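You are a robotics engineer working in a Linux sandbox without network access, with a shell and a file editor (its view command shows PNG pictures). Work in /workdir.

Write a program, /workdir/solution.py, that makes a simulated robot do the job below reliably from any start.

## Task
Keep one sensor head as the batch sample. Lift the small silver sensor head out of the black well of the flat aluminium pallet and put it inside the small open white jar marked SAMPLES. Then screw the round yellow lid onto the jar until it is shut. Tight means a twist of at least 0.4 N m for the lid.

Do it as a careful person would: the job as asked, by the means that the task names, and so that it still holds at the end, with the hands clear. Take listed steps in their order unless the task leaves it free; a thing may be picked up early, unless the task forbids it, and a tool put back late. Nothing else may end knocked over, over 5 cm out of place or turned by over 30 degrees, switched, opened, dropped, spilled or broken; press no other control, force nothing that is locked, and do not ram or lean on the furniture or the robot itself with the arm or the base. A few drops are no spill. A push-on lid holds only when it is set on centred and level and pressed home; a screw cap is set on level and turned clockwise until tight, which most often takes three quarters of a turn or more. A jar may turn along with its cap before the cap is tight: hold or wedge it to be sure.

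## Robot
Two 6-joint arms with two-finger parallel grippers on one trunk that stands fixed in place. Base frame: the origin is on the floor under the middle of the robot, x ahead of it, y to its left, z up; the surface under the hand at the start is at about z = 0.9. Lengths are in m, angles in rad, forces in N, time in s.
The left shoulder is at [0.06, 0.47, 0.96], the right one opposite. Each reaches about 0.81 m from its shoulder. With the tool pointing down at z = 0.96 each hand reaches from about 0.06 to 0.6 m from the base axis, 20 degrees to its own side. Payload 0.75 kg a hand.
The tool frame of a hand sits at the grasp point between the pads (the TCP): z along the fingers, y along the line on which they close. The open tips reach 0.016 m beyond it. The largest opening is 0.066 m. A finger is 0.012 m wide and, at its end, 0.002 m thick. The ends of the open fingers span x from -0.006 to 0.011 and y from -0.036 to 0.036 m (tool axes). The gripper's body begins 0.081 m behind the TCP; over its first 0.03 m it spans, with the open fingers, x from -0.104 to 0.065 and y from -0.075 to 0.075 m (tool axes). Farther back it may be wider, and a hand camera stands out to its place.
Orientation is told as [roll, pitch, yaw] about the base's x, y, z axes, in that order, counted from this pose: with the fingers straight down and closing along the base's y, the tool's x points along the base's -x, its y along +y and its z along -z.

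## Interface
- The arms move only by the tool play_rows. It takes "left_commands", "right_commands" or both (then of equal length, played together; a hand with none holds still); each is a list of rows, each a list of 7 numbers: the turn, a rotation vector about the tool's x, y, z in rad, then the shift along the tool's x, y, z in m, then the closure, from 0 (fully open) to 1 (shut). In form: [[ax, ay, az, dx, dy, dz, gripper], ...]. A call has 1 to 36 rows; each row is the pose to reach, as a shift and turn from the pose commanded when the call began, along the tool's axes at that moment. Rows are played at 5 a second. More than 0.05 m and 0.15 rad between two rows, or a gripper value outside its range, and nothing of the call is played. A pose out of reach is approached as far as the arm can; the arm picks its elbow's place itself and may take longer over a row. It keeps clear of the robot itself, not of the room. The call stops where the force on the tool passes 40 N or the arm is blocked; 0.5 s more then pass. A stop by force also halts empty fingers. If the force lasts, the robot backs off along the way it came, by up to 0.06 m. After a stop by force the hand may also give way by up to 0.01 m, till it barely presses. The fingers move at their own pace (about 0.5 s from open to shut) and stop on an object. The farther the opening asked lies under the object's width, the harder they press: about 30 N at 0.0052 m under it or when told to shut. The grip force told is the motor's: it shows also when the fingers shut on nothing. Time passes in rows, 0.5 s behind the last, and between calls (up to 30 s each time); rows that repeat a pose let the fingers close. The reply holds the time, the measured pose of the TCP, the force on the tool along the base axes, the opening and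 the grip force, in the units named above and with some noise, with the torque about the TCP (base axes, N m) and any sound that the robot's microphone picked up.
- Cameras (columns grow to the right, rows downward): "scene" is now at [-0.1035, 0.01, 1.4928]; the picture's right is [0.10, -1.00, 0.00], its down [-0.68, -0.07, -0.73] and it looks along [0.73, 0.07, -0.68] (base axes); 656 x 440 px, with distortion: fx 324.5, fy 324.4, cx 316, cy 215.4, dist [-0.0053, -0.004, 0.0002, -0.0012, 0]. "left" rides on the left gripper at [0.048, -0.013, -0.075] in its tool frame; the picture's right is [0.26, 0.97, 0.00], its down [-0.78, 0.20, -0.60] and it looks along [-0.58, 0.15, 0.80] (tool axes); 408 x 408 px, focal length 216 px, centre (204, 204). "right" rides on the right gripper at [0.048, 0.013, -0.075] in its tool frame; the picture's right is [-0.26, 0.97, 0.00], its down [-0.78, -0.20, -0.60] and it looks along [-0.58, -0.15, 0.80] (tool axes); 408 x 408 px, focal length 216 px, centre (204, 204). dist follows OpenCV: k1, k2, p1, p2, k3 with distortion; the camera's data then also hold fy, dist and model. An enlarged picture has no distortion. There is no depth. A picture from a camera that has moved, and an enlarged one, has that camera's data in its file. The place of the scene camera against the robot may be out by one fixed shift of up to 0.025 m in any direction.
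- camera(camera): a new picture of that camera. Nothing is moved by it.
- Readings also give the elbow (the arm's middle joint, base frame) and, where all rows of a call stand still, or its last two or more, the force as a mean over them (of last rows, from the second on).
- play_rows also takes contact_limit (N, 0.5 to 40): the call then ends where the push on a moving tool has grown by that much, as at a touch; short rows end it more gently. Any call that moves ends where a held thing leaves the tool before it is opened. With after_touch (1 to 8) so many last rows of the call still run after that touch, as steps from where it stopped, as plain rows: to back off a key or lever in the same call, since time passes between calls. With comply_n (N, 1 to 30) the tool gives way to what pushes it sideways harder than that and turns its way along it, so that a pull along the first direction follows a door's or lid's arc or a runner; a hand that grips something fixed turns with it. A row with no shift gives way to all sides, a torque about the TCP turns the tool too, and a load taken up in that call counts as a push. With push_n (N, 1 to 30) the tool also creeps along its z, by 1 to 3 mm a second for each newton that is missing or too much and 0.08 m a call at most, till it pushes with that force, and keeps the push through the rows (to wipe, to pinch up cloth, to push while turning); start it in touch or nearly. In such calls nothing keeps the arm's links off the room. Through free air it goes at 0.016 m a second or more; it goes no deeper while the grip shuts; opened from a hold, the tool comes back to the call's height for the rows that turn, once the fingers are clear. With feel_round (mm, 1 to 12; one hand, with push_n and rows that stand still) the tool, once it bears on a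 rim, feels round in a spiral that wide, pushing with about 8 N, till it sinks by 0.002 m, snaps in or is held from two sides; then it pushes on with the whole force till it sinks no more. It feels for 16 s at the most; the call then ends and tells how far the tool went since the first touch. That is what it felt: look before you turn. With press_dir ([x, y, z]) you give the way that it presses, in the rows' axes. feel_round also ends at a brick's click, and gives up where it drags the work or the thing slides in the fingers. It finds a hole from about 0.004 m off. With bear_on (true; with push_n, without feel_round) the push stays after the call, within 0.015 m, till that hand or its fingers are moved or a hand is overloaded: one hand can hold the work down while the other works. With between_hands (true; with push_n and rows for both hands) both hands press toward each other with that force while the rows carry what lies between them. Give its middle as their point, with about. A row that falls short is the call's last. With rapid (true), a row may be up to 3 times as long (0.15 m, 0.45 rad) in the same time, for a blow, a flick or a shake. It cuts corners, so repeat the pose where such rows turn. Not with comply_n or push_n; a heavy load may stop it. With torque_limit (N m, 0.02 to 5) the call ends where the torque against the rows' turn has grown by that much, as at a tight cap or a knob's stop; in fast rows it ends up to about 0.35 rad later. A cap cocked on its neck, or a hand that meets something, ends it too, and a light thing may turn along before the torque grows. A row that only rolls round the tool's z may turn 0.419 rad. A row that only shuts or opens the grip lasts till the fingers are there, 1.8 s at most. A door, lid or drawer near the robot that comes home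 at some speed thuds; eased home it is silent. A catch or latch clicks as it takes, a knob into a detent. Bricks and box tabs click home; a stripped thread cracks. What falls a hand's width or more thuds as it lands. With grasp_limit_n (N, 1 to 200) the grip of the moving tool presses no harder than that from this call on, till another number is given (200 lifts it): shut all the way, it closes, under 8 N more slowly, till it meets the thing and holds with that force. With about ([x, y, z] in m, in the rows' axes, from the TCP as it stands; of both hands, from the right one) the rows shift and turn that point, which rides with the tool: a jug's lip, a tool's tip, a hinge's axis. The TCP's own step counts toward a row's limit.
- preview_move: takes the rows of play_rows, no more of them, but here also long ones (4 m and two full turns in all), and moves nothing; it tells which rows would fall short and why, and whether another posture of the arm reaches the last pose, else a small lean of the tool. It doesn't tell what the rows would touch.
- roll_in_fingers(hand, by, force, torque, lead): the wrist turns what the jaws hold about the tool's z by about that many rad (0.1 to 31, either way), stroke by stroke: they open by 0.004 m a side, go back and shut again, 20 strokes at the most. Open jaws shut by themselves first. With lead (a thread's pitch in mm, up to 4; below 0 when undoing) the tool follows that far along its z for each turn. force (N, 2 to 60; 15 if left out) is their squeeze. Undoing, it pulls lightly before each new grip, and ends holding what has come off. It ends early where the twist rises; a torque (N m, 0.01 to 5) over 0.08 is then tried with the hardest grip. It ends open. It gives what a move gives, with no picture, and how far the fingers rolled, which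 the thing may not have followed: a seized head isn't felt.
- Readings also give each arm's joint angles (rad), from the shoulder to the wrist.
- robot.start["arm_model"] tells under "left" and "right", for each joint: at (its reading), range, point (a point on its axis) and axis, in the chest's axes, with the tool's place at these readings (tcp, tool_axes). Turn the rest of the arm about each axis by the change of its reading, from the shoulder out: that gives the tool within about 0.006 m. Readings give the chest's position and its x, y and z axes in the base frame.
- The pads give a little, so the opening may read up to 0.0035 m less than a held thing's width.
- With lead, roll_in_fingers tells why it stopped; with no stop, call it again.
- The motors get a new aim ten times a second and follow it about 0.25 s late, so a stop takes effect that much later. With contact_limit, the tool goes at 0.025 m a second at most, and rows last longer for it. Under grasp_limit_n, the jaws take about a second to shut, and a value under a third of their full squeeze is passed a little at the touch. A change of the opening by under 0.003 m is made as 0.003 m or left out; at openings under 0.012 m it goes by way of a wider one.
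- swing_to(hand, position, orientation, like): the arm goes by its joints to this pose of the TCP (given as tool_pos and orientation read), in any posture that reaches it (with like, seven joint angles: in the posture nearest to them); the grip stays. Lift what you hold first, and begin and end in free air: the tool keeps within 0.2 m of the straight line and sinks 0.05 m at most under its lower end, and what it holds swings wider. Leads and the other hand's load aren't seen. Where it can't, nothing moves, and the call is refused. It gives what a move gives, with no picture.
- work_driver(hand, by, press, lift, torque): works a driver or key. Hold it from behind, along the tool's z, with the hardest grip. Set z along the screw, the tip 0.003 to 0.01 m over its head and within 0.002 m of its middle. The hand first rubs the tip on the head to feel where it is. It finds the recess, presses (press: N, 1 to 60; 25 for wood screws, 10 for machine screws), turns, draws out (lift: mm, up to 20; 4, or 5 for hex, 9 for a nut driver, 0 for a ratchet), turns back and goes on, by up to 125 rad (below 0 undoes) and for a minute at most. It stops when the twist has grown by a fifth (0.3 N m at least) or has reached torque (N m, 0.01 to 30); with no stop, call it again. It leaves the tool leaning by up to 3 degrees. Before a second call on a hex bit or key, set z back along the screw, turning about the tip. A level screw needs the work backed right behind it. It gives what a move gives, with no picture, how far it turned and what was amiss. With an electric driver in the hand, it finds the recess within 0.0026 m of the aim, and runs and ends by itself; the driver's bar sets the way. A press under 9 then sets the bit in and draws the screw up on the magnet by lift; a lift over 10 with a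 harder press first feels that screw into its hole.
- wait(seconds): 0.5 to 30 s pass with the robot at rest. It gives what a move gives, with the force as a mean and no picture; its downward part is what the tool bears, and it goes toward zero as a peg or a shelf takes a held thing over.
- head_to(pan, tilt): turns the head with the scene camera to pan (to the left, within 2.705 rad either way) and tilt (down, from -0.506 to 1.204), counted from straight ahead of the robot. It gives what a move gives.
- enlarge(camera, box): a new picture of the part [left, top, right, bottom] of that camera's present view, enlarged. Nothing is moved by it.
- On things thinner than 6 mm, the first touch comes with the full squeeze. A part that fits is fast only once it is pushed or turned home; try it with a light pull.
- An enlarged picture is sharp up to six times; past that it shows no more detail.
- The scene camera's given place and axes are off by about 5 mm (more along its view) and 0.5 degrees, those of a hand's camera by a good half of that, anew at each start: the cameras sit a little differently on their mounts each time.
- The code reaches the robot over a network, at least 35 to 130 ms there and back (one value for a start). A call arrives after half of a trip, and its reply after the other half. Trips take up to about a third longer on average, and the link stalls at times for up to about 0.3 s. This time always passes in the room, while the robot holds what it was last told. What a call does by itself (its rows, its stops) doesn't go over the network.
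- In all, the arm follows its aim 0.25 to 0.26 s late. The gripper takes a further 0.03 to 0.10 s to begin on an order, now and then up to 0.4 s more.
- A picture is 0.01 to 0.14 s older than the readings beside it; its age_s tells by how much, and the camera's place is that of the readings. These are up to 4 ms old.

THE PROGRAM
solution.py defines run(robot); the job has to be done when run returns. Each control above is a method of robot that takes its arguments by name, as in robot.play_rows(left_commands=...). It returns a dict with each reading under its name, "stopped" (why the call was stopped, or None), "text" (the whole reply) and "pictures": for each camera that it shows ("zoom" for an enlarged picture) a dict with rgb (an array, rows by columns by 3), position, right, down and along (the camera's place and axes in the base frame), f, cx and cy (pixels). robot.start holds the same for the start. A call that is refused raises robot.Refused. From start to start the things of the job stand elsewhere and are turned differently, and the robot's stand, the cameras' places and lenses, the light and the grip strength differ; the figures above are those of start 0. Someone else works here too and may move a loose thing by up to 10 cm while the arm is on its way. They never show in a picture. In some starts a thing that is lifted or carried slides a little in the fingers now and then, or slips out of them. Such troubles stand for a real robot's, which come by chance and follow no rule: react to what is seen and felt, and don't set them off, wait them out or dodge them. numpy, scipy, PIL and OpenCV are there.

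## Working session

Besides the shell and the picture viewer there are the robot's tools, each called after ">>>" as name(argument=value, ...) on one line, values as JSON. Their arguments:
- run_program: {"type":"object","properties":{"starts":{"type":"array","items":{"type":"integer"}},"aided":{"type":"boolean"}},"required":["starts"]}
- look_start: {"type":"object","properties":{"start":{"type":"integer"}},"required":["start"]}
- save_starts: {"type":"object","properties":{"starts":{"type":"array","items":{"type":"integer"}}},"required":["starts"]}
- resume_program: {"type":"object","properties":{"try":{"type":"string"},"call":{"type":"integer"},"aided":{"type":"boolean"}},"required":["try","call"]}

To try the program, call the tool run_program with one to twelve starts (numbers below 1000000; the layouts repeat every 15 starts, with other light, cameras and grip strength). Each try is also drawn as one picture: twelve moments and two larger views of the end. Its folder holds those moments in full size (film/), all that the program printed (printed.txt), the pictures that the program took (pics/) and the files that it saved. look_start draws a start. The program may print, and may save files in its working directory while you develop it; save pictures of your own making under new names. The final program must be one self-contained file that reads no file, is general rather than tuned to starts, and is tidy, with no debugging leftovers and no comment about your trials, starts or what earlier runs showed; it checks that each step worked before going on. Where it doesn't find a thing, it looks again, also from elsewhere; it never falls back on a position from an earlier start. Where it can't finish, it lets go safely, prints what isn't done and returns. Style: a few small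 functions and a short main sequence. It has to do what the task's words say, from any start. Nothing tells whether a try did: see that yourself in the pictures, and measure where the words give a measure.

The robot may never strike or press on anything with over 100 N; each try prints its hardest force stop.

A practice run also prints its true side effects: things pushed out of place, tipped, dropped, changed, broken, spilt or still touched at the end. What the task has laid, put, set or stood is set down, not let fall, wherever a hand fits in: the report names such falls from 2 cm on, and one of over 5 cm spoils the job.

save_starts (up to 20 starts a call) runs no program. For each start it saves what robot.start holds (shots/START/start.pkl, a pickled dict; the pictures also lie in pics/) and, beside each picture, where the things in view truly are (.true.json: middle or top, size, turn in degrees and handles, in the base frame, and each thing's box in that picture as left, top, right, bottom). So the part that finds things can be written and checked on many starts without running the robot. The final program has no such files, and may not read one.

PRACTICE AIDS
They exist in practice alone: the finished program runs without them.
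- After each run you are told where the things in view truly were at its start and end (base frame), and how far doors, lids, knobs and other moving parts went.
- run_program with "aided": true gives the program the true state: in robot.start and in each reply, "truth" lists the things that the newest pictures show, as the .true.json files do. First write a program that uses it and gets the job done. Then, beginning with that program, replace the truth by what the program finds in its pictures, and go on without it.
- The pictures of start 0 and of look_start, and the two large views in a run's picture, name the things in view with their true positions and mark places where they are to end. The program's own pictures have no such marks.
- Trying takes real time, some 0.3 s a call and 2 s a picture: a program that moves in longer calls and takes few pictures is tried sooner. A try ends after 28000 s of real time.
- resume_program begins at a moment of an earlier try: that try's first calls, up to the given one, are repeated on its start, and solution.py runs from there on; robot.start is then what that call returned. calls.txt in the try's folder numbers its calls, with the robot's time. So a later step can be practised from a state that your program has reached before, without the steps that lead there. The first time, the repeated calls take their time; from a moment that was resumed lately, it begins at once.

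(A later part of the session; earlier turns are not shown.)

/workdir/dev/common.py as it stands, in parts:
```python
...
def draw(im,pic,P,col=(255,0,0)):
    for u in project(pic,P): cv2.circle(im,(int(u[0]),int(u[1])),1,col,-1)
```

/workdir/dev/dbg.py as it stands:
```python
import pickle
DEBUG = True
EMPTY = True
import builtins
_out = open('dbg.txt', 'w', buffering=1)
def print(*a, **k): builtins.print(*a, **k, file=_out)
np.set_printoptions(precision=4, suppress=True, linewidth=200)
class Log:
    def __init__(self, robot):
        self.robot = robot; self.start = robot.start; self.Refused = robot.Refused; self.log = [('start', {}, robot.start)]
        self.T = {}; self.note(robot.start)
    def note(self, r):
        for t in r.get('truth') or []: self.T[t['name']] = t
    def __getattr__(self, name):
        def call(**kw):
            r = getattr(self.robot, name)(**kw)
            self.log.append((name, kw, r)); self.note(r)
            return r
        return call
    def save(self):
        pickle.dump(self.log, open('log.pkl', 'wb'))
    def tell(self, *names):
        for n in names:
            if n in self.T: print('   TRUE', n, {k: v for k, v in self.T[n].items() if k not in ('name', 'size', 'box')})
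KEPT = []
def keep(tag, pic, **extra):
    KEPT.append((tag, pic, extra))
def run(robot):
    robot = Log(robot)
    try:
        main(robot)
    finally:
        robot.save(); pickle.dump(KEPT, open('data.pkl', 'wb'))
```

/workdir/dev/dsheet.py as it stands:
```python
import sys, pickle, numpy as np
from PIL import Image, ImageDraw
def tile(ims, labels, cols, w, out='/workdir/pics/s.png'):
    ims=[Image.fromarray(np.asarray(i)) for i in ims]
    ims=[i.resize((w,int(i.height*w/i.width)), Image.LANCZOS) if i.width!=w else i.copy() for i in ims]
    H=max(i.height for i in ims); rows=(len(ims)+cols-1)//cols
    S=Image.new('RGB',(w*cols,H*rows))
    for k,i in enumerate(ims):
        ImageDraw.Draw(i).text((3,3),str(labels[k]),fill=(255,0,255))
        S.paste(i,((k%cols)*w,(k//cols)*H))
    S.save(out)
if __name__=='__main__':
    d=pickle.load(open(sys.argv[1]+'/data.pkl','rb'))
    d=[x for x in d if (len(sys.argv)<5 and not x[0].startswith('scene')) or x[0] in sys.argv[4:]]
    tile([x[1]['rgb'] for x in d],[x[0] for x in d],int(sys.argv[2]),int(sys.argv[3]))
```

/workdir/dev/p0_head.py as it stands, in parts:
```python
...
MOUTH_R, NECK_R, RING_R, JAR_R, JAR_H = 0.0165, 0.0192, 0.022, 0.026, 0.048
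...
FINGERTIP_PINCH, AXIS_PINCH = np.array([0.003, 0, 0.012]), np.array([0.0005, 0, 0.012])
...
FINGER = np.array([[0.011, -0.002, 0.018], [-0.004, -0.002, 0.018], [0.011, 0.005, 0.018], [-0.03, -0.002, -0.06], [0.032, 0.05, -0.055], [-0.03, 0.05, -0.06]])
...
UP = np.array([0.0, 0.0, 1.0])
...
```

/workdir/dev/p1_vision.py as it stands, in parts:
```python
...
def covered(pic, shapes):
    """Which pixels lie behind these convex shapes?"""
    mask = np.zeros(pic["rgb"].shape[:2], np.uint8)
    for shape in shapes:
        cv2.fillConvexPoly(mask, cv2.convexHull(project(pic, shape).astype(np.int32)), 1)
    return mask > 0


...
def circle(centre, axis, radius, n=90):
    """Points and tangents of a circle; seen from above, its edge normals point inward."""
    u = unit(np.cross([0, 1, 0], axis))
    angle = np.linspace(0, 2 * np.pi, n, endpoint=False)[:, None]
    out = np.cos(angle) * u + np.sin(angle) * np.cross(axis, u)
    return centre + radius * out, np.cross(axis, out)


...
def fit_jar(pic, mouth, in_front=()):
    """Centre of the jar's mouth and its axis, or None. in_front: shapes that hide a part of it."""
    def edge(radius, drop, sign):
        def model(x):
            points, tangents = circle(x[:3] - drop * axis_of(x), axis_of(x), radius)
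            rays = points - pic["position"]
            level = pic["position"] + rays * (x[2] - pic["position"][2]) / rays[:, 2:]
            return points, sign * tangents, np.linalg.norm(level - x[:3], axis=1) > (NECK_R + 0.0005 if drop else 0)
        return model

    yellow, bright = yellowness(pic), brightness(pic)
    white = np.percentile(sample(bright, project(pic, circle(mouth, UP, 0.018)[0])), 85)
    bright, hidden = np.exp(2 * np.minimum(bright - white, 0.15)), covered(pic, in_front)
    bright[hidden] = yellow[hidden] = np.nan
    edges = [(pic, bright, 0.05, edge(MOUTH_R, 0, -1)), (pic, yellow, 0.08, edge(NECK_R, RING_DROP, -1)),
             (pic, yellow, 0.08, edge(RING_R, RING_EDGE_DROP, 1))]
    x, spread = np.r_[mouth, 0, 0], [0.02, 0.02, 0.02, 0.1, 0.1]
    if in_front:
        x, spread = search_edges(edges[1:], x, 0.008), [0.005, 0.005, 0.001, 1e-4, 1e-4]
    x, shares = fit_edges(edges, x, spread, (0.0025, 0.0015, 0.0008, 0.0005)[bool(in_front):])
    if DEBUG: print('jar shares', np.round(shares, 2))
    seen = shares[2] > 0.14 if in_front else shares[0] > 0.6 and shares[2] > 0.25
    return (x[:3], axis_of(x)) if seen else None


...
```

```bash
cd /workdir; cat dev/p2_motion.py; cat dev/sum.sh dev/show.sh dev/mk.sh
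```

```text
class Trouble(Exception):
    """A step hasn't worked; it may be tried again."""


def check(condition, complaint):
    if not condition:
        raise Trouble(complaint)


def attitude(yaw, lean=0.0):
    """Tool axes with the tool's -x toward yaw and the fingers leaning from plumb toward its +x."""
    return rot(yaw * UP) @ DOWN_POSE @ rot([0, lean, 0])


class Arm:
    """One arm and its camera. Poses are levelled by what the camera has seen; moves allow for the joints' friction."""

    def __init__(self, robot, name):
        self.robot, self.name, self.reply = robot, name, robot.start
        model, chest = robot.start["arm_model"][name], np.array(robot.start["chest axes"])
        origin = np.array(robot.start["chest position"])
        self.zero, self.range = np.array(model["at"])[JOINTS], np.array(model["range"])[JOINTS]
        self.pivots = np.array(model["point"])[JOINTS] @ chest + origin
        self.axes = unit(np.array(model["axis"])[JOINTS] @ chest)
        self.tool = np.array(model["tcp"]) @ chest + origin, rot(rotvec((np.array(model["tool_axes"]) @ chest).T))
        self.shoulder, self.aim = self.pivots[1], self.zero
        self.lead = np.array([[-4, -50, -6, -4, -4, -4], [4, 5, 6, 4, 4, 4]]) / 1000
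        self.skew, self.table, self.closure, self.tips = np.eye(3), TABLE, 0.0, {}
        self.mount = in_frame(robot.start["pictures"][name], self.place, self.facing)
        self.load, self.taken, self.stopped = None, None, False
        self.swing(np.array(PARKED[name]), DOWN_POSE)
        self.calibrate()

    def __getitem__(self, reading):
        return np.array(self.reply[f"{self.name}_{reading}"])

    @property
    def place(self):
        return self["tool_pos"]

    @property
    def facing(self):
        return self.skew.T @ Rotation.from_euler("xyz", self["orientation"]).as_matrix() @ DOWN_POSE

    @property
    def joints(self):
        return self.inverse(self.place, self.facing, self["joint angles"][JOINTS])

    @property
    def twist(self):
        """The clockwise torque that the wrist puts on what it holds."""
        return -self["moment"] @ self.skew @ self.facing[:, 2]

    @property
    def holding(self):
        return bool(self.load and self["width"] > 0.006)

    def forward(self, joints):
        turn, shift, axes, pivots = np.eye(3), np.zeros(3), [], []
        for axis, pivot, step in zip(self.axes, self.pivots, rot(self.axes * (joints - self.zero)[:, None])):
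            axes.append(turn @ axis)
            pivots.append(turn @ pivot + shift)
            shift, turn = shift + turn @ (pivot - step @ pivot), turn @ step
        place = turn @ self.tool[0] + shift
        return place, turn @ self.tool[1], np.hstack([np.cross(axes, place - np.array(pivots)), axes]).T

    def inverse(self, place, facing, joints):
        for _ in range(40):
            here, turn, jacobian = self.forward(joints)
            miss = np.r_[place - here, rotvec(self.skew @ facing @ turn.T)]
            if np.abs(miss).max() < 1e-5:
                break
            step = np.linalg.solve(jacobian.T @ jacobian + 1e-5 * np.eye(6), jacobian.T @ miss)
            joints = joints + step * min(1, 0.3 / np.abs(step).max())
        return joints

    def overreach(self, place, facing):
        """How far this pose lies beyond the reach in which the arm can be steered well, measured level."""
        wrist = place - WRIST * self.skew @ facing[:, 2] - self.shoulder
        return np.linalg.norm(wrist[..., :2], axis=-1) - np.sqrt(STRETCH ** 2 - wrist[..., 2] ** 2)

    def within_reach(self, place, facing):
        outward = unit((place - WRIST * self.skew @ facing[:, 2] - self.shoulder) * [1, 1, 0])
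        return place - max(0, self.overreach(place, facing) - 0.015) * outward

    def heading(self, place):
        """The direction from the shoulder to this place."""
        return np.arctan2(*(place - self.shoulder)[1::-1])

    def play(self, aims, hold=0, **options):
        """Send the joints through these aims, as rows of the tool."""
        path = [self.aim]
        for aim in aims:
            (p0, r0, _), (p1, r1, _) = self.forward(path[-1]), self.forward(aim)
            count = 1 + int(max(np.linalg.norm(p1 - p0) / 0.045, np.linalg.norm(rotvec(r0.T @ r1)) / 0.135))
            path += list(np.linspace(path[-1], aim, count + 1)[1:])
        path = path[1:] + path[-1:] * hold
        for first in range(0, len(path), 36):
            origin, axes, _ = self.forward(self.aim)
            poses = [self.forward(aim) for aim in path[first:first + 36]]
            rows = [np.r_[rotvec(axes.T @ turn), axes.T @ (place - origin), self.closure].tolist() for place, turn, _ in poses]
            self.reply = self.robot.play_rows(**{self.name + "_commands": rows}, **options)
            self.aim = path[first:first + 36][-1]
            if self.reply["stopped"]:
                self.aim, self.stopped = self.joints, True
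                if DEBUG: print('STOP', self.name, self.reply['text'])
                raise Trouble(self.reply["stopped"])
            check(self.holding or not self.load, f"the {self.load} has slipped out of the fingers")

    def move(self, place, facing, step=0.03):
        """Go along a straight line. Each joint's aim leads it by what its friction has been seen to need."""
        here, joints, place = self.place, self.joints, self.within_reach(place, facing)
        start, goal = joints, self.inverse(place, facing, joints)
        goal[5] = np.clip((goal[5] + np.pi) % (2 * np.pi) - np.pi, -3, 3)
        count = 1 + int(max(np.linalg.norm(place - here) / step, np.abs(goal - start).max() / 0.11))
        lead, since, way, aims = self.aim - joints, joints, np.zeros(6), []
        for part in np.arange(1, count + 1) / count:
            between = start + part * (goal - start)
            ahead = self.inverse(here + part * (place - here), self.skew.T @ self.forward(between)[1], between)
            moving = np.abs(ahead - since) > 0.0012
            way, since = np.where(moving, np.sign(ahead - since), way), np.where(moving, ahead, since)
            needed = np.select([way < 0, way > 0], self.lead, lead)
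            aims += [joints + needed] * int(np.abs(needed - lead).max() > 0.02) + [ahead + needed]
            joints, lead = ahead, needed
        self.play(aims, hold=1)
        self.learn(way)
        if DEBUG: print(f"  mv {self.name[0]} t={self.reply['t']:.0f} to {np.round(place,4)} err {np.round(1000*(self.place-place),1)} rot {np.round(1000*rotvec(self.facing@facing.T))} lead {np.round(1000*(self.aim-self.joints)).astype(int)} el {self.joints[2]:.2f} Fz {self['force'][2]} w {self['width']}")

    def learn(self, way):
        self.lead = np.clip(np.where([way < 0, way > 0], self.aim - self.joints, self.lead), *LEAD_LIMITS)

    def nudge(self, place, within):
        """Take out a small error by the shoulder and the wrist alone. Returns which way each joint was sent."""
        joints, step = self.joints, np.zeros(6)
        jacobian = self.forward(joints)[2][:3]
        step[[1, 3, 4]] = np.clip(np.linalg.solve(jacobian[:, [1, 3, 4]], place - self.place), -0.04, 0.04)
        way = np.sign(step) * (np.abs(step) * np.linalg.norm(jacobian, axis=0) > within * np.array([1, 1.5, 1, 0.6, 0.6, 1]))
        if way.any():
            self.play([np.select([way < 0, way > 0], joints + step + self.lead, self.aim)], hold=1)
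            if DEBUG: print(f"   nd err {np.round(1000*(self.place-place),1)} step {np.round(1000*(step*np.abs(way))[[1,3,4]])} lead {np.round(1000*(self.aim-self.joints)).astype(int)} q5 {joints[4]:.2f} Fz {self['force'][2]}")
        return way

    def adjust(self, place, within):
        for _ in range(4):
            self.learn(self.nudge(place, within))

    def settle(self, place, facing, within=0.001, step=0.03):
        """Move, then take out what the readings show to be left over."""
        place = self.within_reach(place, facing)
        for _ in range(3):
            self.move(place, facing, step)
            if np.linalg.norm((self.place - place) * [1, 1, 0.4]) < 0.004 and np.linalg.norm(rotvec(self.facing @ facing.T)) < 0.025:
                break
        self.adjust(place, within)

    def travel(self, place, facing):
        """Move in free air, first rising till what the hand holds would pass over the jar."""
        if self.place[2] < self.table + 0.08:
            self.move(np.r_[self.place[:2], self.table + 0.09], self.facing, step=0.012)
        self.move(place, facing)

    def lower(self, place, give):
        """Go down to place in short steps, but stop when the tool stays behind by more than give."""
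        for height in np.linspace(self.place[2], place[2], 2 + int(abs(self.place[2] - place[2]) / 0.0025))[1:]:
            self.nudge(np.r_[place[:2], height], 0.0009)
            if self.place[2] - height > give:
                break

    def roll(self, angle, **options):
        """Turn the last joint alone; clockwise from behind is positive."""
        self.play([self.aim - [0, 0, 0, 0, 0, angle]], hold=1, **options)

    def swing(self, place, facing):
        orientation = Rotation.from_matrix(self.skew @ facing @ DOWN_POSE).as_euler("xyz")
        self.reply = self.robot.swing_to(hand=self.name, position=place.tolist(), orientation=orientation.tolist(),
                                         like=self["joint angles"].tolist())
        self.aim, self.stopped = self.inverse(place, facing, self.joints), False

    def grip(self, width, **options):
        self.closure, self.load = float(np.clip(1 - width / OPENING, 0, 1)), None
        self.play([self.aim], hold=2, **options)
        return float(self["width"])

    def seize(self, thing, width):
        self.taken = self.place, self.facing
        if abs(self.grip(0) + 0.0015 - width) > 0.004:
            self.grip(min(width + 0.02, OPENING))
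            raise Trouble(f"the fingers have missed the {thing}")
        self.load = thing

    def set_down(self, place, facing):
        """Lower what the hand holds till it stands, with the tool at about this place; let go and rise clear."""
        if self.holding:
            with suppress(Trouble):
                self.settle(place + 0.004 * UP, facing, within=0.003, step=0.01)
                self.lower(place - 0.005 * UP, give=0.002)
        self.grip(min(self["width"] + 0.025, OPENING) if self.holding else OPENING)
        self.move(self.place + 0.05 * UP, facing, step=0.012)

    def put_back(self):
        self.travel(self.taken[0] + 0.08 * UP, self.taken[1])
        self.set_down(*self.taken)

    def mounted(self, pic):
        """The picture with its camera where it truly is against the fingers and the vertical."""
        return dict(pic, position=self.place + self.facing @ self.mount["position"],
                    **{axis: pic[axis] @ self.skew for axis in CAMERA_AXES})

    def fingers(self):
        """A convex shape round each finger."""
        return [self.place + (FINGER + [0, self["width"] / 2, 0]) * [1, side, 1] @ self.facing.T for side in (-1, 1)]

    def look(self):
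        """A whole picture, with the fingers painted out."""
        pic = self.mounted(self.robot.camera(camera=self.name)["pictures"][self.name])
        pic["rgb"] = np.where(covered(pic, self.fingers())[..., None], 255, pic["rgb"])
        if DEBUG: keep('look', pic)
        return pic

    def zoom(self, point, radius):
        """An enlarged picture of what lies round this point."""
        pic = self.mounted(enlarge(self.robot, self.name, self.mount, (point - self.place) @ self.facing, radius))
        if DEBUG: keep('zoom', pic, near=point, place=self.place, facing=self.facing, width=self['width'], arm=self.name, truth=dict(self.robot.T))
        return pic

    def level(self, axis):
        """Take this axis, of a thing that stands on the table, to be the true vertical."""
        self.skew = self.skew @ rot(np.cross(UP, axis))

    def calibrate(self):
        """Find the camera's place on its mount from where it sees the open fingertips. Tells whether it is known."""
        missing = [side for side in (-1, 1) if self.tips.get(side) is None]
        for side in missing:
            pic = self.zoom(self.place + self.facing @ [0.003, side * 0.035, 0.011], 0.018)
            self.tips[side] = fit_fingertip(in_frame(pic, self.place, self.facing), side, self["width"])
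        known = all(tip is not None for tip in self.tips.values())
        if known and missing:
            sight, spread = [0.0035, 0, 0.016] - self.mount["position"], (self.tips[1] - self.tips[-1])[1] / self["width"]
            self.mount["position"] += spread * sight - (self.tips[1] + self.tips[-1]) / 2
            if DEBUG: print('camera shift', spread * sight - (self.tips[1] + self.tips[-1]) / 2)
        return known


def in_frame(pic, origin, axes):
    return dict(pic, position=(pic["position"] - origin) @ axes, **{axis: pic[axis] @ axes for axis in CAMERA_AXES})


def enlarge(robot, camera, pic, point, radius):
    size = np.array(pic["rgb"].shape[1::-1])
    half = int(np.clip(radius * pic["f"] / np.linalg.norm(point - pic["position"]), 34, size.min() // 2))
    u, v = np.clip(project(pic, point), half, size - half).astype(int).tolist()
    return robot.enlarge(camera=camera, box=[u - half, v - half, u + half, v + half])["pictures"]["zoom"]


#!/bin/bash
# sum.sh NNN : brief account of each try of a run
for d in /workdir/runs/$1_*; do echo "--- $(basename $d)"; grep -E '^(TROUBLE|STOP|Not done|shift|sunk|twist final)' $d/dbg.txt | sed 's/  */ /g; s/\[ /[/g; s/ \]/]/g; s/\([0-9]\.[0-9]\{4\}\)[0-9]*/\1/g; s/^TROUBLE: the/!/' | cut -c1-90 | uniq -c | sed 's/^ *1 //; s/^ *//' | paste -sd'|' ; tail -4 $d/printed.txt 2>/dev/null | cut -c1-200; done
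#!/bin/bash
# show.sh run [grep -v pattern]
cat /workdir/$1/dbg.txt | sed 's/  */ /g; s/\[ /[/g; s/ \]/]/g' | cut -c1-170
#!/bin/bash
cd /workdir/dev; cat p0_head.py dbg.py p1_vision.py p2_motion.py "$@" > ../solution.py; python -c "import ast;ast.parse(open('/workdir/solution.py').read())"
```

```bash
cd /workdir; dev/show.sh runs/023_start32 | grep -v -E '^ (mv|nd)' | head -70; grep -H -E '^(EMPTY|filled)' runs/023_*/dbg.txt | cut -c1-150
```

```text
tip -1 [-0.0003 -0.0018 0.0048] 1.0
tip 1 [0.0018 -0.001 -0.0004] 1.0
camera shift [-0.0017 0.0007 -0.0001]
tip -1 [0.0007 0.001 -0.] 1.0
tip 1 [-0.0021 0.002 0.0078] 1.0
camera shift [-0.0006 -0.0004 -0.0011]
head score 0.87 [0.05 0.1 0.]
survey sensor head [0.47 -0.03 0.926]
lid score 0.8625498
survey lid [0.409 0.205 0.912]
jar score 1.0
survey jar [0.321 0.139 0.948]
== bag_head 13
jar score 1.0
jar shares [1. 0.42 0.54]
sight right jar [0.326 0.1279 0.9537] axis [0.089 -0.0446 0.995] rel [0.0134 0.0717 -0.0517]
overreach right jar -0.0199
jar shares [1. 0.12 0.58]
sight right jar [0.324 0.1288 0.9554] axis [0.0168 0.0016 0.9999] rel [-0.0033 0.0109 -0.0443]
filled 5378 [-0.1672 0.1891 0.3246 0.3686 0.3887 0.4074]
EMPTY True
head score 0.91 [0.0052 -0.0017 0.026]
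head score 0.88 [0. -0. 0.]
sight right sensor head [0.4802 -0.0428 0.9334] axis [-0.0872 -0.9962 0.] rel [0.0396 0.0757 -0.0601]
head score 0.91 [-0.001 0.0019 0.]
sight right sensor head [0.4791 -0.0409 0.9334] axis [-0.0872 -0.9962 0.] rel [0.0063 0.0796 -0.0715]
head score 0.89 [-0.007 -0.0009 0.]
sight right sensor head [0.4721 -0.0418 0.9334] axis [-0.0872 -0.9962 0.] rel [-0.0078 0.0085 -0.0482]
head score 0.90 [0.0002 -0.0006 0.]
sight right sensor head [0.4724 -0.0425 0.9334] axis [-0.0872 -0.9962 0.] rel [0.0012 0.0076 -0.0229]
jar score 1.0
jar shares [1. 0.43 0.59]
sight right jar [0.3274 0.1287 0.9545] axis [-0.0143 -0.0005 0.9999] rel [0.011 0.0838 -0.0687]
jar shares [1. 0.46 0.57]
sight right jar [0.329 0.1295 0.9551] axis [0.0057 -0.0007 1.] rel [0.0037 0.0629 -0.0216]
jar shares [0.12 0. 0.03]
TROUBLE: the jar has been moved
 TRUE lid {'centre': [0.41, 0.2, 0.906], 'yaw': -90.0, 'tilt': 0, 'foot_top_z': [0.9, 0.912]}
 TRUE sample jar {'centre': [0.321, 0.133, 0.924], 'yaw': -148.0, 'tilt': 0, 'foot_top_z': [0.9, 0.948]}
 TRUE sensor head {'centre': [0.325, 0.124, 0.959], 'yaw': -90.0, 'tilt': 13, 'foot_top_z': [0.952, 0.967]}
== bag_head 50
jar score 1.0
jar shares [1. 0.43 0.57]
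sight right jar [0.3273 0.1292 0.9544] axis [-0.004 0.0003 1.] rel [0.0039 0.0816 -0.0694]
overreach right jar -0.0175
jar shares [1. 0.47 0.56]
sight right jar [0.3293 0.1291 0.9552] axis [0.0035 0.002 1.] rel [0.0072 0.0627 -0.0156]
jar shares [0.11 0. 0.04]
TROUBLE: the jar has been moved
 TRUE lid {'centre': [0.41, 0.2, 0.906], 'yaw': -90.0, 'tilt': 0, 'foot_top_z': [0.9, 0.912]}
 TRUE sample jar {'centre': [0.321, 0.133, 0.924], 'yaw': -148.0, 'tilt': 0, 'foot_top_z': [0.9, 0.948]}
 TRUE sensor head {'centre': [0.325, 0.123, 0.959], 'yaw': -90.0, 'tilt': 13, 'foot_top_z': [0.952, 0.967]}
== bag_head 64
jar score 1.0
jar shares [1. 0.43 0.56]
sight right jar [0.3272 0.1294 0.9548] axis [-0.0062 0.0001 1.] rel [0.005 0.0831 -0.0633]
overreach right jar -0.0171
jar shares [1. 0.46 0.57]
sight right jar [0.3294 0.129 0.9555] axis [0.0085 -0.0021 1.] rel [0.0087 0.0619 -0.0231]
jar shares [0.39 0. 0.08]
TROUBLE: the jar has been moved
 TRUE lid {'centre': [0.41, 0.2, 0.906], 'yaw': -90.0, 'tilt': 0, 'foot_top_z': [0.9, 0.912]}
 TRUE sample jar {'centre': [0.321, 0.133, 0.924], 'yaw': -148.0, 'tilt': 0, 'foot_top_z': [0.9, 0.948]}
 TRUE sensor head {'centre': [0.327, 0.123, 0.961], 'yaw': -89.0, 'tilt': 13, 'foot_top_z': [0.953, 0.968]}
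== bag_head 79
jar score 1.0
jar shares [1. 0.43 0.57]
sight right jar [0.3274 0.1289 0.9547] axis [-0.0055 0.0002 1.] rel [0.0046 0.0828 -0.0706]
overreach right jar -0.0176
jar shares [1. 0.46 0.57]
runs/023_start17/dbg.txt:filled 5553 [-0.1677  0.1991  0.2789  0.3117  0.3371  0.3615]
runs/023_start17/dbg.txt:EMPTY False
runs/023_start17/dbg.txt:filled 5557 [-0.1574  0.2119  0.2871  0.3182  0.341   0.3764]
runs/023_start19/dbg.txt:filled 5886 [-0.2206  0.1541  0.2731  0.3237  0.3461  0.3709]
runs/023_start19/dbg.txt:EMPTY True
runs/023_start19/dbg.txt:filled 5925 [-0.1628  0.2832  0.5089  0.6295  0.8105  0.9459]
runs/023_start30/dbg.txt:filled 6127 [-0.2011  0.1746  0.3309  0.366   0.3803  0.3957]
runs/023_start30/dbg.txt:EMPTY True
runs/023_start30/dbg.txt:filled 6145 [-0.1854  0.2051  0.4195  0.7981  0.9997  1.0695]
runs/023_start32/dbg.txt:filled 5378 [-0.1672  0.1891  0.3246  0.3686  0.3887  0.4074]
runs/023_start32/dbg.txt:EMPTY True
runs/023_start33/dbg.txt:filled 5785 [-0.1146  0.2011  0.2975  0.3173  0.3301  0.3455]
runs/023_start33/dbg.txt:EMPTY False
runs/023_start35/dbg.txt:filled 5689 [-0.1371  0.2058  0.3243  0.3729  0.3844  0.3955]
runs/023_start35/dbg.txt:EMPTY True
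runs/023_start35/dbg.txt:filled 5772 [-0.2046  0.2414  0.4973  0.7031  0.8484  1.0129]
```

```bash
cd /workdir; cat dev/ks.py dev/common.py; python - <<'E'
import pickle
for s in (32,17,19):
    K=pickle.load(open(f'runs/023_start{s}/data.pkl','rb'))
    print(s,[ (i,k[0][0]) for i,k in enumerate(K)][:40])
E
```

```text
import sys,pickle; sys.path.insert(0,'/workdir/dev')
from dsheet import tile
d=pickle.load(open(sys.argv[1]+'/data.pkl','rb'))
d=[(f'{i} {x[0]}',x[1]['rgb']) for i,x in enumerate(d) if len(sys.argv)<5 or x[0] in sys.argv[4:] or str(i) in sys.argv[4:]]
tile([x[1] for x in d],[x[0] for x in d],int(sys.argv[2]),int(sys.argv[3]))
import sys, glob, pickle, time; sys.path.insert(0,'/workdir/dev')
DEBUG=False
exec(open('/workdir/dev/p0_head.py').read()+open('/workdir/dev/p1_vision.py').read())
from dsheet import tile
np.set_printoptions(precision=1, suppress=True, linewidth=200)
def intool(pic,p,R):
    q=dict(pic); q['position']=R.T@(pic['position']-p)
    for k in ('right','down','along'): q[k]=R.T@pic[k]
    return q
def draw(im,pic,P,col=(255,0,0)):
    for u in project(pic,P): cv2.circle(im,(int(u[0]),int(u[1])),1,col,-1)
32 [(0, 'z'), (1, 'z'), (2, 'z'), (3, 'z'), (4, 's'), (5, 's'), (6, 's'), (7, 'l'), (8, 'z'), (9, 'z'), (10, 'z'), (11, 'l'), (12, 'z'), (13, 'z'), (14, 'z'), (15, 'z'), (16, 'l'), (17, 'z'), (18, 'z'), (19, 'z'), (20, 'l'), (21, 'l'), (22, 's'), (23, 'l'), (24, 'z'), (25, 'z'), (26, 'z'), (27, 'l'), (28, 'l'), (29, 's'), (30, 'l'), (31, 'z'), (32, 'z'), (33, 'z'), (34, 'l'), (35, 'l'), (36, 's'), (37, 'l'), (38, 'z'), (39, 'z')]
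17 [(0, 'z'), (1, 'z'), (2, 'z'), (3, 'z'), (4, 's'), (5, 's'), (6, 's'), (7, 'l'), (8, 'z'), (9, 'z'), (10, 'z'), (11, 'l'), (12, 'z'), (13, 'z'), (14, 'z'), (15, 'z'), (16, 'l'), (17, 'z'), (18, 'z'), (19, 'z'), (20, 'l'), (21, 'l'), (22, 's'), (23, 'l'), (24, 'z'), (25, 'z'), (26, 'z'), (27, 'l'), (28, 'l'), (29, 's'), (30, 'l'), (31, 'z'), (32, 'z'), (33, 'z'), (34, 'l'), (35, 'l'), (36, 's'), (37, 'l'), (38, 'z'), (39, 'z')]
19 [(0, 'z'), (1, 'z'), (2, 'z'), (3, 'z'), (4, 's'), (5, 's'), (6, 's'), (7, 'l'), (8, 'z'), (9, 'z'), (10, 'l'), (11, 'z'), (12, 'z'), (13, 'l'), (14, 'z'), (15, 'z'), (16, 'z'), (17, 'z'), (18, 'l'), (19, 'z'), (20, 'z'), (21, 'z'), (22, 'z'), (23, 'z'), (24, 'z'), (25, 'z'), (26, 'l'), (27, 'z'), (28, 'l'), (29, 'z'), (30, 'z'), (31, 'l'), (32, 'z'), (33, 'z'), (34, 'z'), (35, 'z'), (36, 'l'), (37, 'z'), (38, 'z'), (39, 'z')]
```

```bash
cd /workdir; python dev/ks.py runs/023_start32 4 350 9 10 18 19 21 25 26 33; cp pics/s.png pics/s1.png; python dev/ks.py runs/023_start19 4 350 8 9 10 19 20 21 22 23 24 25
```

```text
(no output)
```

View /workdir/pics/s1.png

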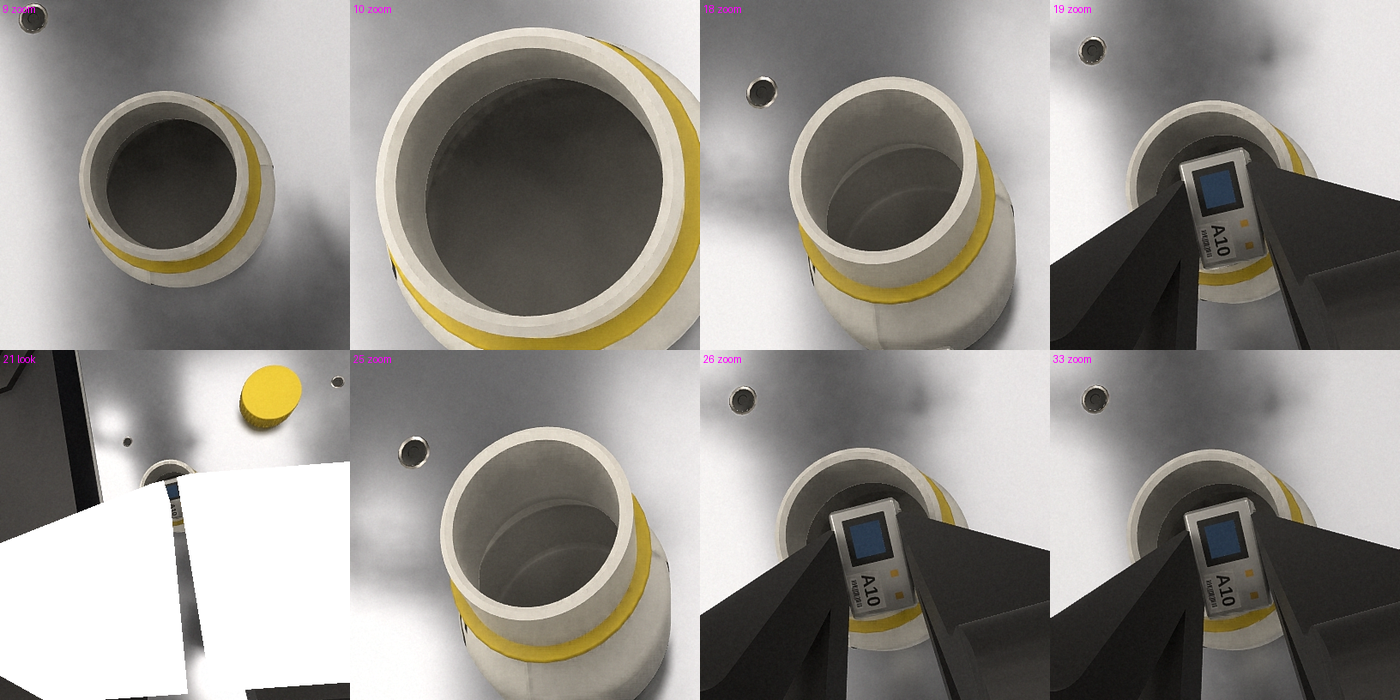

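View /workdir/pics/s.png

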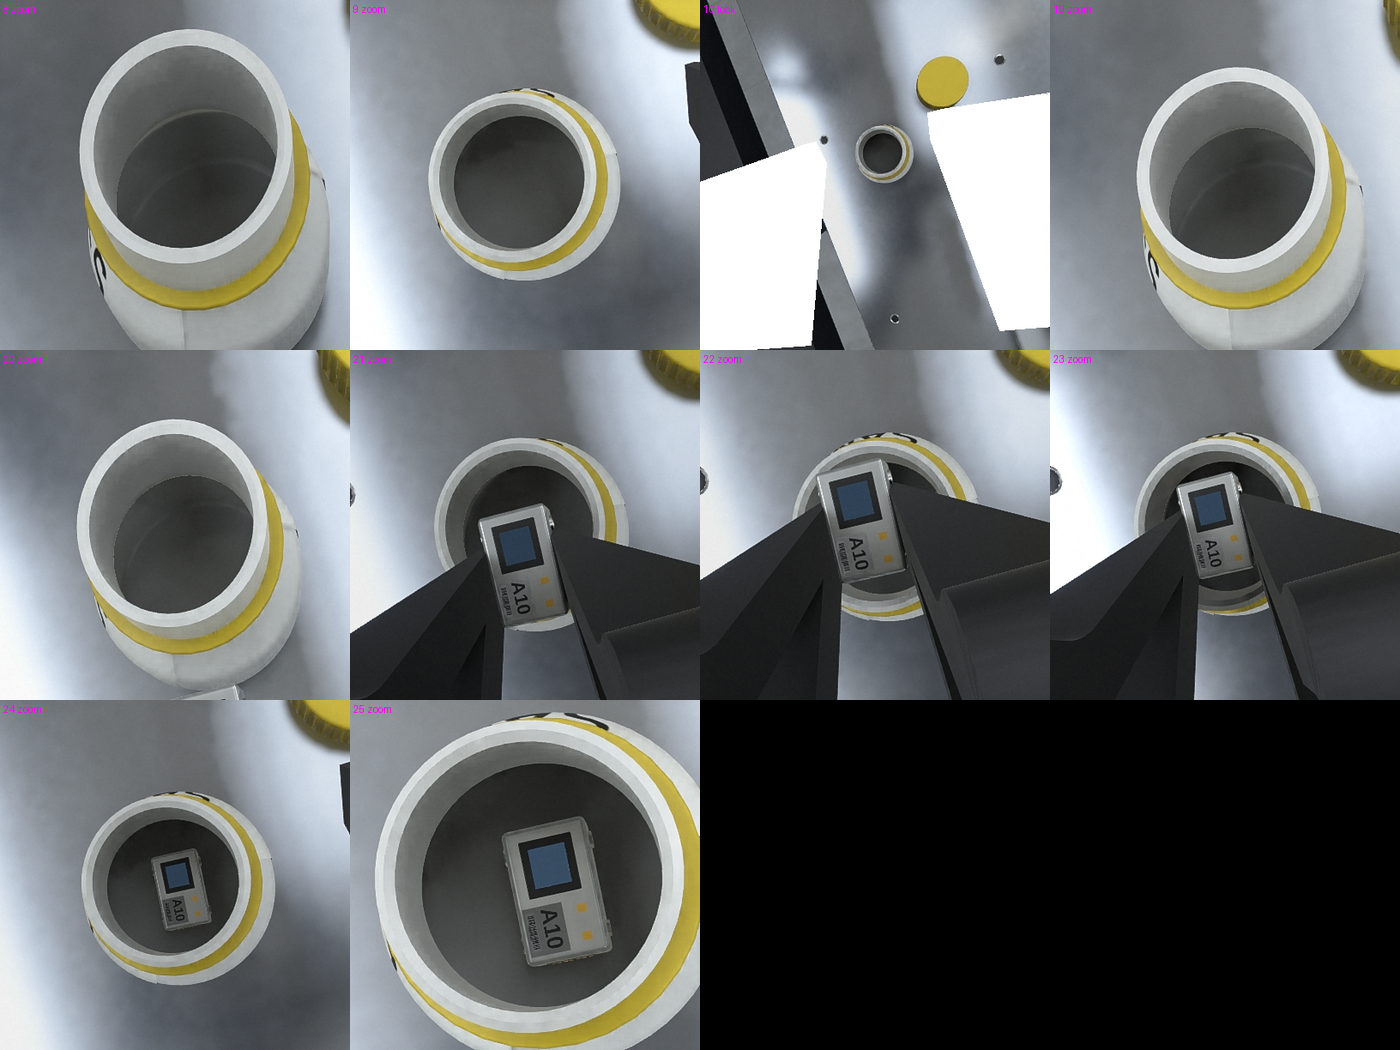

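```bash
cd /workdir; cat dev/an19.py; echo; cat dev/an18.py; ls runs | tail -40
```

```text
import sys,pickle,re; sys.path.insert(0,'/workdir/dev')
from common import *
import common
np.set_printoptions(precision=1)
S=[]
_fe=fit_edges
def fe(*a):
    r=_fe(*a); S.append(r[1]); return r
common.fit_edges=fe
ims=[];lab=[]
for run in sorted(glob.glob('runs/019_*')+glob.glob('runs/020_*')+glob.glob('runs/022_*')):
    d=pickle.load(open(run+'/data.pkl','rb'))
    for i,x in enumerate(d):
        if x[0]!='zoom': continue
        e=x[2]; pinch=e['place']+e['facing']@FINGERTIP_PINCH
        if e['arm']=='right' and 0.008<e['width']<0.014 and np.linalg.norm((pinch-e['near'])[:2])<0.006 and pinch[2]-e['near'][2]>0.008:
            shapes=[e['place']+((FINGER+[0,e['width']/2,0])*[1,s,1])@e['facing'].T for s in (-1,1)]+[circle(pinch,UP,0.013)[0]]
            f=fit_jar(x[1],e['near'],shapes)
            T=e['truth']; tr=np.array(T['sample jar']['centre'])-T['sensor head']['centre']
            print(run[5:],i,f and (f[0]-e['near'])*1000, f and (f[0]-pinch)[:2]*1000,'true',tr[:2]*1000,np.round(S[-1],2).tolist())
            im=x[1]['rgb'].copy(); im[covered(x[1],shapes)]//=2
            if f: draw(im,x[1],circle(f[0],UP,MOUTH_R)[0])
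            ims.append(im); lab.append(run[5:])
tile(ims[:18],lab,6,260)

import sys,pickle,re; sys.path.insert(0,'/workdir/dev')
from common import *
import common
np.set_printoptions(precision=1)
S=[]
_fe=fit_edges
def fe(*a):
    r=_fe(*a); S.append(r[1]); return r
common.fit_edges=fe
for run in sorted(glob.glob('runs/019_*')+glob.glob('runs/020_*')+glob.glob('runs/022_*')):
    d=pickle.load(open(run+'/data.pkl','rb'))
    z=[(i,x) for i,x in enumerate(d) if x[0]=='zoom' and x[2]['arm']=='left' and 0.04<x[2]['width']<0.046 and x[2]['facing'][2,2]<-0.99]
    mouth=None; out=[]
    for i,x in z:
        e=x[2]; rel=(e['near']-e['place'])@e['facing']
        if np.allclose(rel,[0,0,0.007],atol=1e-6):
            f=fit_held_lid(x[1],e['near'],-e['facing'][:,2]); 
            if f: foot=(f[0]-LID_H*f[1]-e['place'])@e['facing']
        elif rel[0]>0.025 and rel[2]<0.065:
            f=fit_jar(x[1],e['near']); mouth=f and f[0]
            if out: print(run[5:],*out); out=[]
        elif abs(rel[0])<0.01 and mouth is not None:
            rims=[circle(e['place'] + e['facing'] @ (foot - [0, 0, up]), e['facing'][:, 2], LID_R + 0.0015)[0] for up in (0, LID_H)]
            shapes=[e['place']+((FINGER+[0,e['width']/2,0])*[1,s,1])@e['facing'].T for s in (-1,1)]+[np.vstack(rims)]
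            f=fit_jar(x[1],mouth,shapes)
            out.append(f"| {'HANG ' if e['truth']['sample jar']['centre'][2]>0.926 else ''}{f and (f[0]-mouth)*1000} {(100*np.array(S[-1])).astype(int)}")
    if out: print(run[5:],*out)
011_start2
012_start7
013_start7
014_start7
015_start7
016_start7
017_start16
017_start20
017_start3
017_start6
018_start1
018_start10
018_start12
018_start5
018_start8
019_start16
019_start24
019_start3
019_start6
020_start17
020_start19
020_start24
020_start6
021_start17
021_start19
021_start20
022_start17
022_start19
022_start30
022_start31
022_start32
022_start33
022_start34
022_start35
023_start17
023_start19
023_start30
023_start32
023_start33
023_start35
```

```bash
cd /workdir; sed -i 's/search_edges(edges\[1:\], x, 0.008)/search_edges(edges, x, 0.009)/; s/seen = shares\[2\] > 0.14 if in_front/seen = shares[0] + shares[2] > 0.14 if in_front/' dev/p1_vision.py
cat > dev/an19.py <<'E'
import sys,pickle,re; sys.path.insert(0,'/workdir/dev')
from common import *
import common
np.set_printoptions(precision=1)
S=[]
_fe=fit_edges
def fe(*a):
    r=_fe(*a); S.append(r[1]); return r
common.fit_edges=fe
ims=[];lab=[]
for run in sorted(sum([glob.glob('runs/%s_*'%a) for a in sys.argv[1:]],[])):
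    d=pickle.load(open(run+'/data.pkl','rb')); n=0
    for i,x in enumerate(d):
        if x[0]!='zoom': continue
        e=x[2]; pinch=e['place']+e['facing']@FINGERTIP_PINCH
        if e['arm']=='right' and 0.008<e['width']<0.014 and np.linalg.norm((pinch-e['near'])[:2])<0.014 and pinch[2]-e['near'][2]>0.008:
            n+=1
            if n>4: break
            shapes=[e['place']+((FINGER+[0,e['width']/2,0])*[1,s,1])@e['facing'].T for s in (-1,1)]+[circle(pinch,UP,0.013)[0]]
            f=fit_jar(x[1],e['near'],shapes)
            T=e['truth']; tr=np.array(T['sample jar']['centre'])-T['sensor head']['centre']
            print(run[5:],i,f and (f[0]-e['near'])*1000, f and (f[0]-pinch)[:2]*1000,'true',tr[:2]*1000,np.round(S[-1],2).tolist())
            im=x[1]['rgb'].copy(); im[covered(x[1],shapes)]//=2
            if f: draw(im,x[1],circle(f[0],UP,MOUTH_R)[0])
            ims.append(im); lab.append(run[5:])
tile(ims[:18],lab,6,260)
E
python dev/an19.py 023
```

```text
023_start17 19 [-4.3 -0.1 -0.1] [-4.3 10.1] true [-5.  8.] [0.39, 0.0, 0.08]
023_start17 26 [-3.9  0.3  0.1] [-2.5 10.1] true [-3.  8.] [0.4, 0.0, 0.09]
023_start17 33 [-4.   0.1  0.1] [-2.9  9.4] true [-3.  7.] [0.38, 0.0, 0.08]
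023_start17 40 [-4.3 -0.3 -1. ] [-3.1  9.8] true [-4.  8.] [0.39, 0.0, 0.08]
023_start19 21 [-1.9  0.7 -0.1] [ 0.6 10.4] true [0. 9.] [0.48, 0.0, 0.13]
023_start19 22 [-1.2  0.4  2.2] [-1.1  0.7] true [ 0. -1.] [0.18, 0.0, 0.1]
023_start30 26 [ 0.8 -0.2  0.3] [3.4 9.3] true [3. 9.] [0.48, 0.0, 0.13]
023_start30 33 [ 0.5 -0.1 -0. ] [2.7 9.3] true [2. 9.] [0.48, 0.0, 0.14]
023_start30 34 [-0.5  0.6  2.6] [0.1 0.4] true [ 0. -1.] [0.2, 0.0, 0.04]
023_start32 19 [-4.1 -0.4  0.3] [-3.4  9.1] true [-4.  9.] [0.37, 0.0, 0.09]
023_start32 26 [-4.1  0.3  0.2] [-3.6 10. ] true [-5. 10.] [0.39, 0.0, 0.08]
023_start32 33 [-4.5  0.2 -0.3] [-4.6 10.4] true [-6. 10.] [0.39, 0.0, 0.08]
023_start32 40 [-4.  0.  0.] [-4.3 10.1] true [-5. 10.] [0.4, 0.0, 0.09]
023_start33 26 [-0.9  0.8  1.1] [ 1.5 10.4] true [1. 9.] [0.48, 0.0, 0.11]
023_start33 33 [-1.2  0.6  0.8] [ 1.  11.2] true [ 0. 10.] [0.51, 0.0, 0.1]
023_start33 40 [-1.2  0.9  0.8] [ 0.4 11.5] true [-1. 10.] [0.5, 0.0, 0.1]
023_start33 47 [-1.4  0.6  1.2] [ 1.2 10.2] true [0. 9.] [0.49, 0.0, 0.11]
023_start35 19 [-0.7  0.7  0.2] [ 0.4 10.4] true [ 0. 10.] [0.48, 0.0, 0.12]
023_start35 26 [-0.5  0.7  0.1] [ 1.3 11.7] true [ 1. 11.] [0.51, 0.0, 0.14]
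023_start35 27 [-1.2  0.4  2.7] [-1.3  0.9] true [0. 0.] [0.18, 0.0, 0.1]
```

View /workdir/pics/s.png

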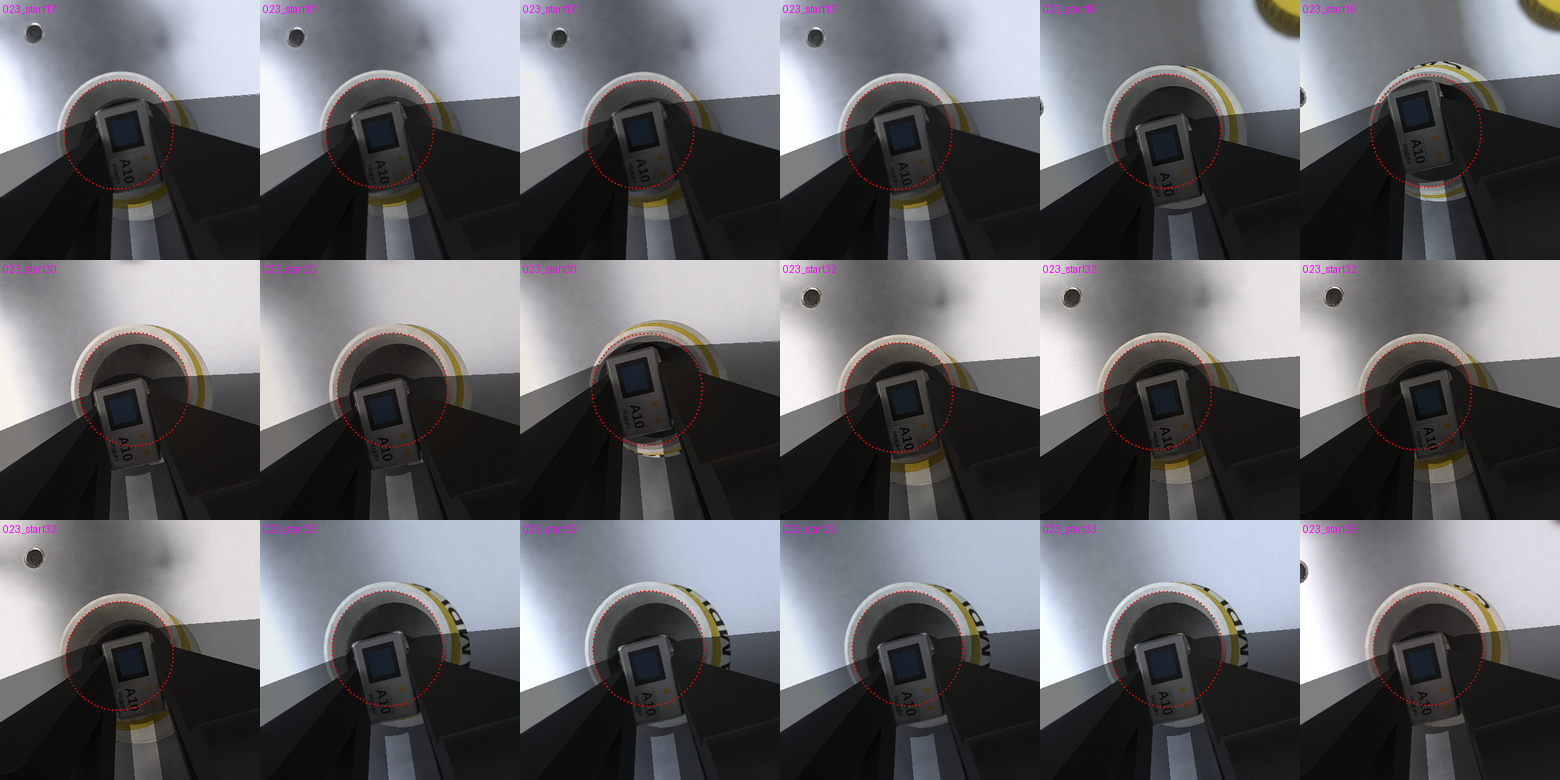

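```bash
cd /workdir; sed -i "s/glob.glob('runs\/022_\*')):/glob.glob('runs\/022_*')+glob.glob('runs\/023_*')):/" dev/an18.py; python dev/an18.py | cut -c1-260; dev/show.sh runs/023_start17 | grep -v -E '^ (mv|nd)' | grep -A32 -m1 '^STOP' | cut -c1-200
```

```text
019_start16 | [-0.7  0.3 -0.7] [ 0 18 34] | [ 4.7 -9.4 11.5] [26  0  0]
019_start24 | [-0.1  0.4 -0.6] [ 0 15 32] | [ 6.9 -9.3 14.8] [26  0  0]
019_start3 | [-1.2 -0.6 -0. ] [ 0 28 40] | [-1.5 -0.4 -1. ] [ 0  1 32]
019_start6 | [-4.  -1.3  0.5] [ 0 20 34] | [-4.2 -1.3  1.4] [ 0  0 22] | [  0.3 -10.9  12.7] [27  0  0]
019_start6 | [-4.5 -1.1  0.1] [ 0 28 40] | [  1.  -12.2  15. ] [28  0  0]
019_start6 | [-3.6 -1.6  0.4] [ 0 23 36] | [-3.6 -0.8  0.2] [ 0 25 38] | [-3.5 -1.2  0.4] [ 0 16 35] | [-3.8 -1.3  0.6] [ 0 16 35] | [  1.7 -12.   14.9] [30  0  0]
020_start17 | [ 1.7  0.3 -0.4] [ 0 24 36] | [ 1.6  0.1 -1.4] [ 0 20 35]
020_start19 | [ 0.5 -0.4  0.8] [ 0 24 37] | [-0.  -0.6  0.3] [ 0 15 35] | [  7.6 -11.3  18.1] [17  0  0] | [  7.2 -10.7  13.2] [33  0  0]
020_start19 | [ 0.6 -0.5  0.6] [ 0 25 37] | [ 0.5 -0.3 -0. ] [ 0 21 36] | [ 0.5 -0.1 -0.9] [ 0 12 33]
020_start19 | [ 0.7 -0.5  0.5] [ 0 22 35] | [ 0.5  0.  -0.9] [ 0 10 33]
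020_start24 | [ 0.3 -0.2 -0.6] [ 0 27 38] | [-0.1 -0.2 -1.2] [ 0 11 33]
020_start6 | [-3.8 -1.2  0.6] [ 0 17 33] | [-4.  -0.8 -0.3] [ 0 13 34]
022_start19 | [ 0.1 -0.3  0.2] [ 0 23 36] | [ 0.  -0.3 -0.1] [ 0 12 34] | HANG [  7.9 -11.6  27.6] [28  0  0]
022_start31 | [-0.8  0.   0. ] [ 0 17 34] | [-0.6  0.2 -0.3] [ 0 20 35] | [  5.1 -10.6  11.5] [31  0  0] | [  4.9 -10.9  12. ] [28  0  0] | [  4.4 -10.4  12.3] [27  0  0] | HANG [ 7.  -9.9  2.9] [15  0  0]
022_start34 | [-0.1 -0.4 -0.2] [ 0 23 36] | [  5.5 -10.5  13.2] [31  0  0]
022_start35 | [ 1.7  0.3 -0.9] [ 0 28 37] | [ 1.5  0.5 -0.8] [ 0 25 38] | [ 1.7  0.6 -1.3] [ 0 23 37] | [ 1.4  0.7 -1. ] [ 0 23 37] | [ 1.6  0.7 -0.7] [ 0 17 36] | HANG [  8.5 -11.2  22.5] [23  0  0]
023_start17 | [1.7 0.2 0.4] [ 0 20 35] | [  7.9 -10.1  14.3] [32  0  0] | [  7.8 -10.3  14.4] [32  0  0] | HANG [  8.  -11.5  25.3] [21  0  0]
023_start19 | [ 0.3 -0.5  0.7] [ 0 27 38] | [  7.9 -10.8  16.5] [30  0  0] | [ 0.3 -0.6  0.7] [ 0 22 37]
023_start30 | [ 1.5  0.4 -0.5] [ 0 25 36] | [ 1.3  0.6 -0.3] [ 0 16 34]
023_start35 | [ 1.6  0.5 -0.8] [ 0 26 37] | [  7.8 -10.   11.8] [27  0  0] | [ 1.2  0.5 -0.8] [ 0 15 35] | HANG [  8.6 -11.2  28.1] [23  0  0]
STOP right t: 185.1
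left_tool_pos: [0.2803, 0.3596, 1.1266]
left_orientation: [0.007, 0.011, 0.004]
left_force: [-0.3, 0.0, 0.4]
left_moment: [-0.02, 0.02, 0.0]
left_width: 0.0659
left_grasp_force: 0.1
left_joint angles: [0.464, -0.34, 0.0, 1.698, -0.002, 1.798, 0.468]
left_elbow: [0.02, 0.4902, 1.263]
right_tool_pos: [0.3213, 0.0593, 0.9947]
right_orientation: [-0.152, 0.653, -1.71]
right_force: [2.2, 2.3, 1.7]
right_moment: [-0.14, 0.28, 0.12]
right_width: 0.0
right_grasp_force: 25.4
right_joint angles: [0.977, 0.49, 0.0, 1.232, 0.515, 0.942, 2.431]
right_elbow: [0.168, -0.3099, 1.1972]
right joints allow a turn about the tool's z of: [0.524, -5.411]
chest position: [-0.0, -0.0, 0.9601]
chest axes: [[1.0, 0.0, 0.0], [0.0, 1.0, 0.0], [0.0, 0.0, 1.0]]
head pan, tilt: [0.002, 0.85]
stopped in row 5 (right hand): the held thing left the tool; the commanded pose is now the measured one
TROUBLE: stopped in row 5 (right hand): the held thing left the tool; the commanded pose is now the measured one
 TRUE lid {'centre': [0.41, 0.2, 0.906], 'yaw': -90.0, 'tilt': 0, 'foot_top_z': [0.9, 0.912]}
 TRUE sample jar {'centre': [0.321, 0.135, 0.924], 'yaw': -147.0, 'tilt': 0, 'foot_top_z': [0.9, 0.948]}
 TRUE sensor head {'centre': [0.318, 0.052, 0.91], 'yaw': 1.0, 'tilt': 90, 'foot_top_z': [0.9, 0.921]}
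== bag_head 229
jar score 1.0
jar shares [1. 0.44 0.56]
sight right jar [0.3271 0.1313 0.9539] axis [-0.0006 0.0003 1.] rel [0.0074 0.0827 -0.0621]
overreach right jar -0.0157
jar shares [0.39 0. 0.16]
jar score 0.8913016
```

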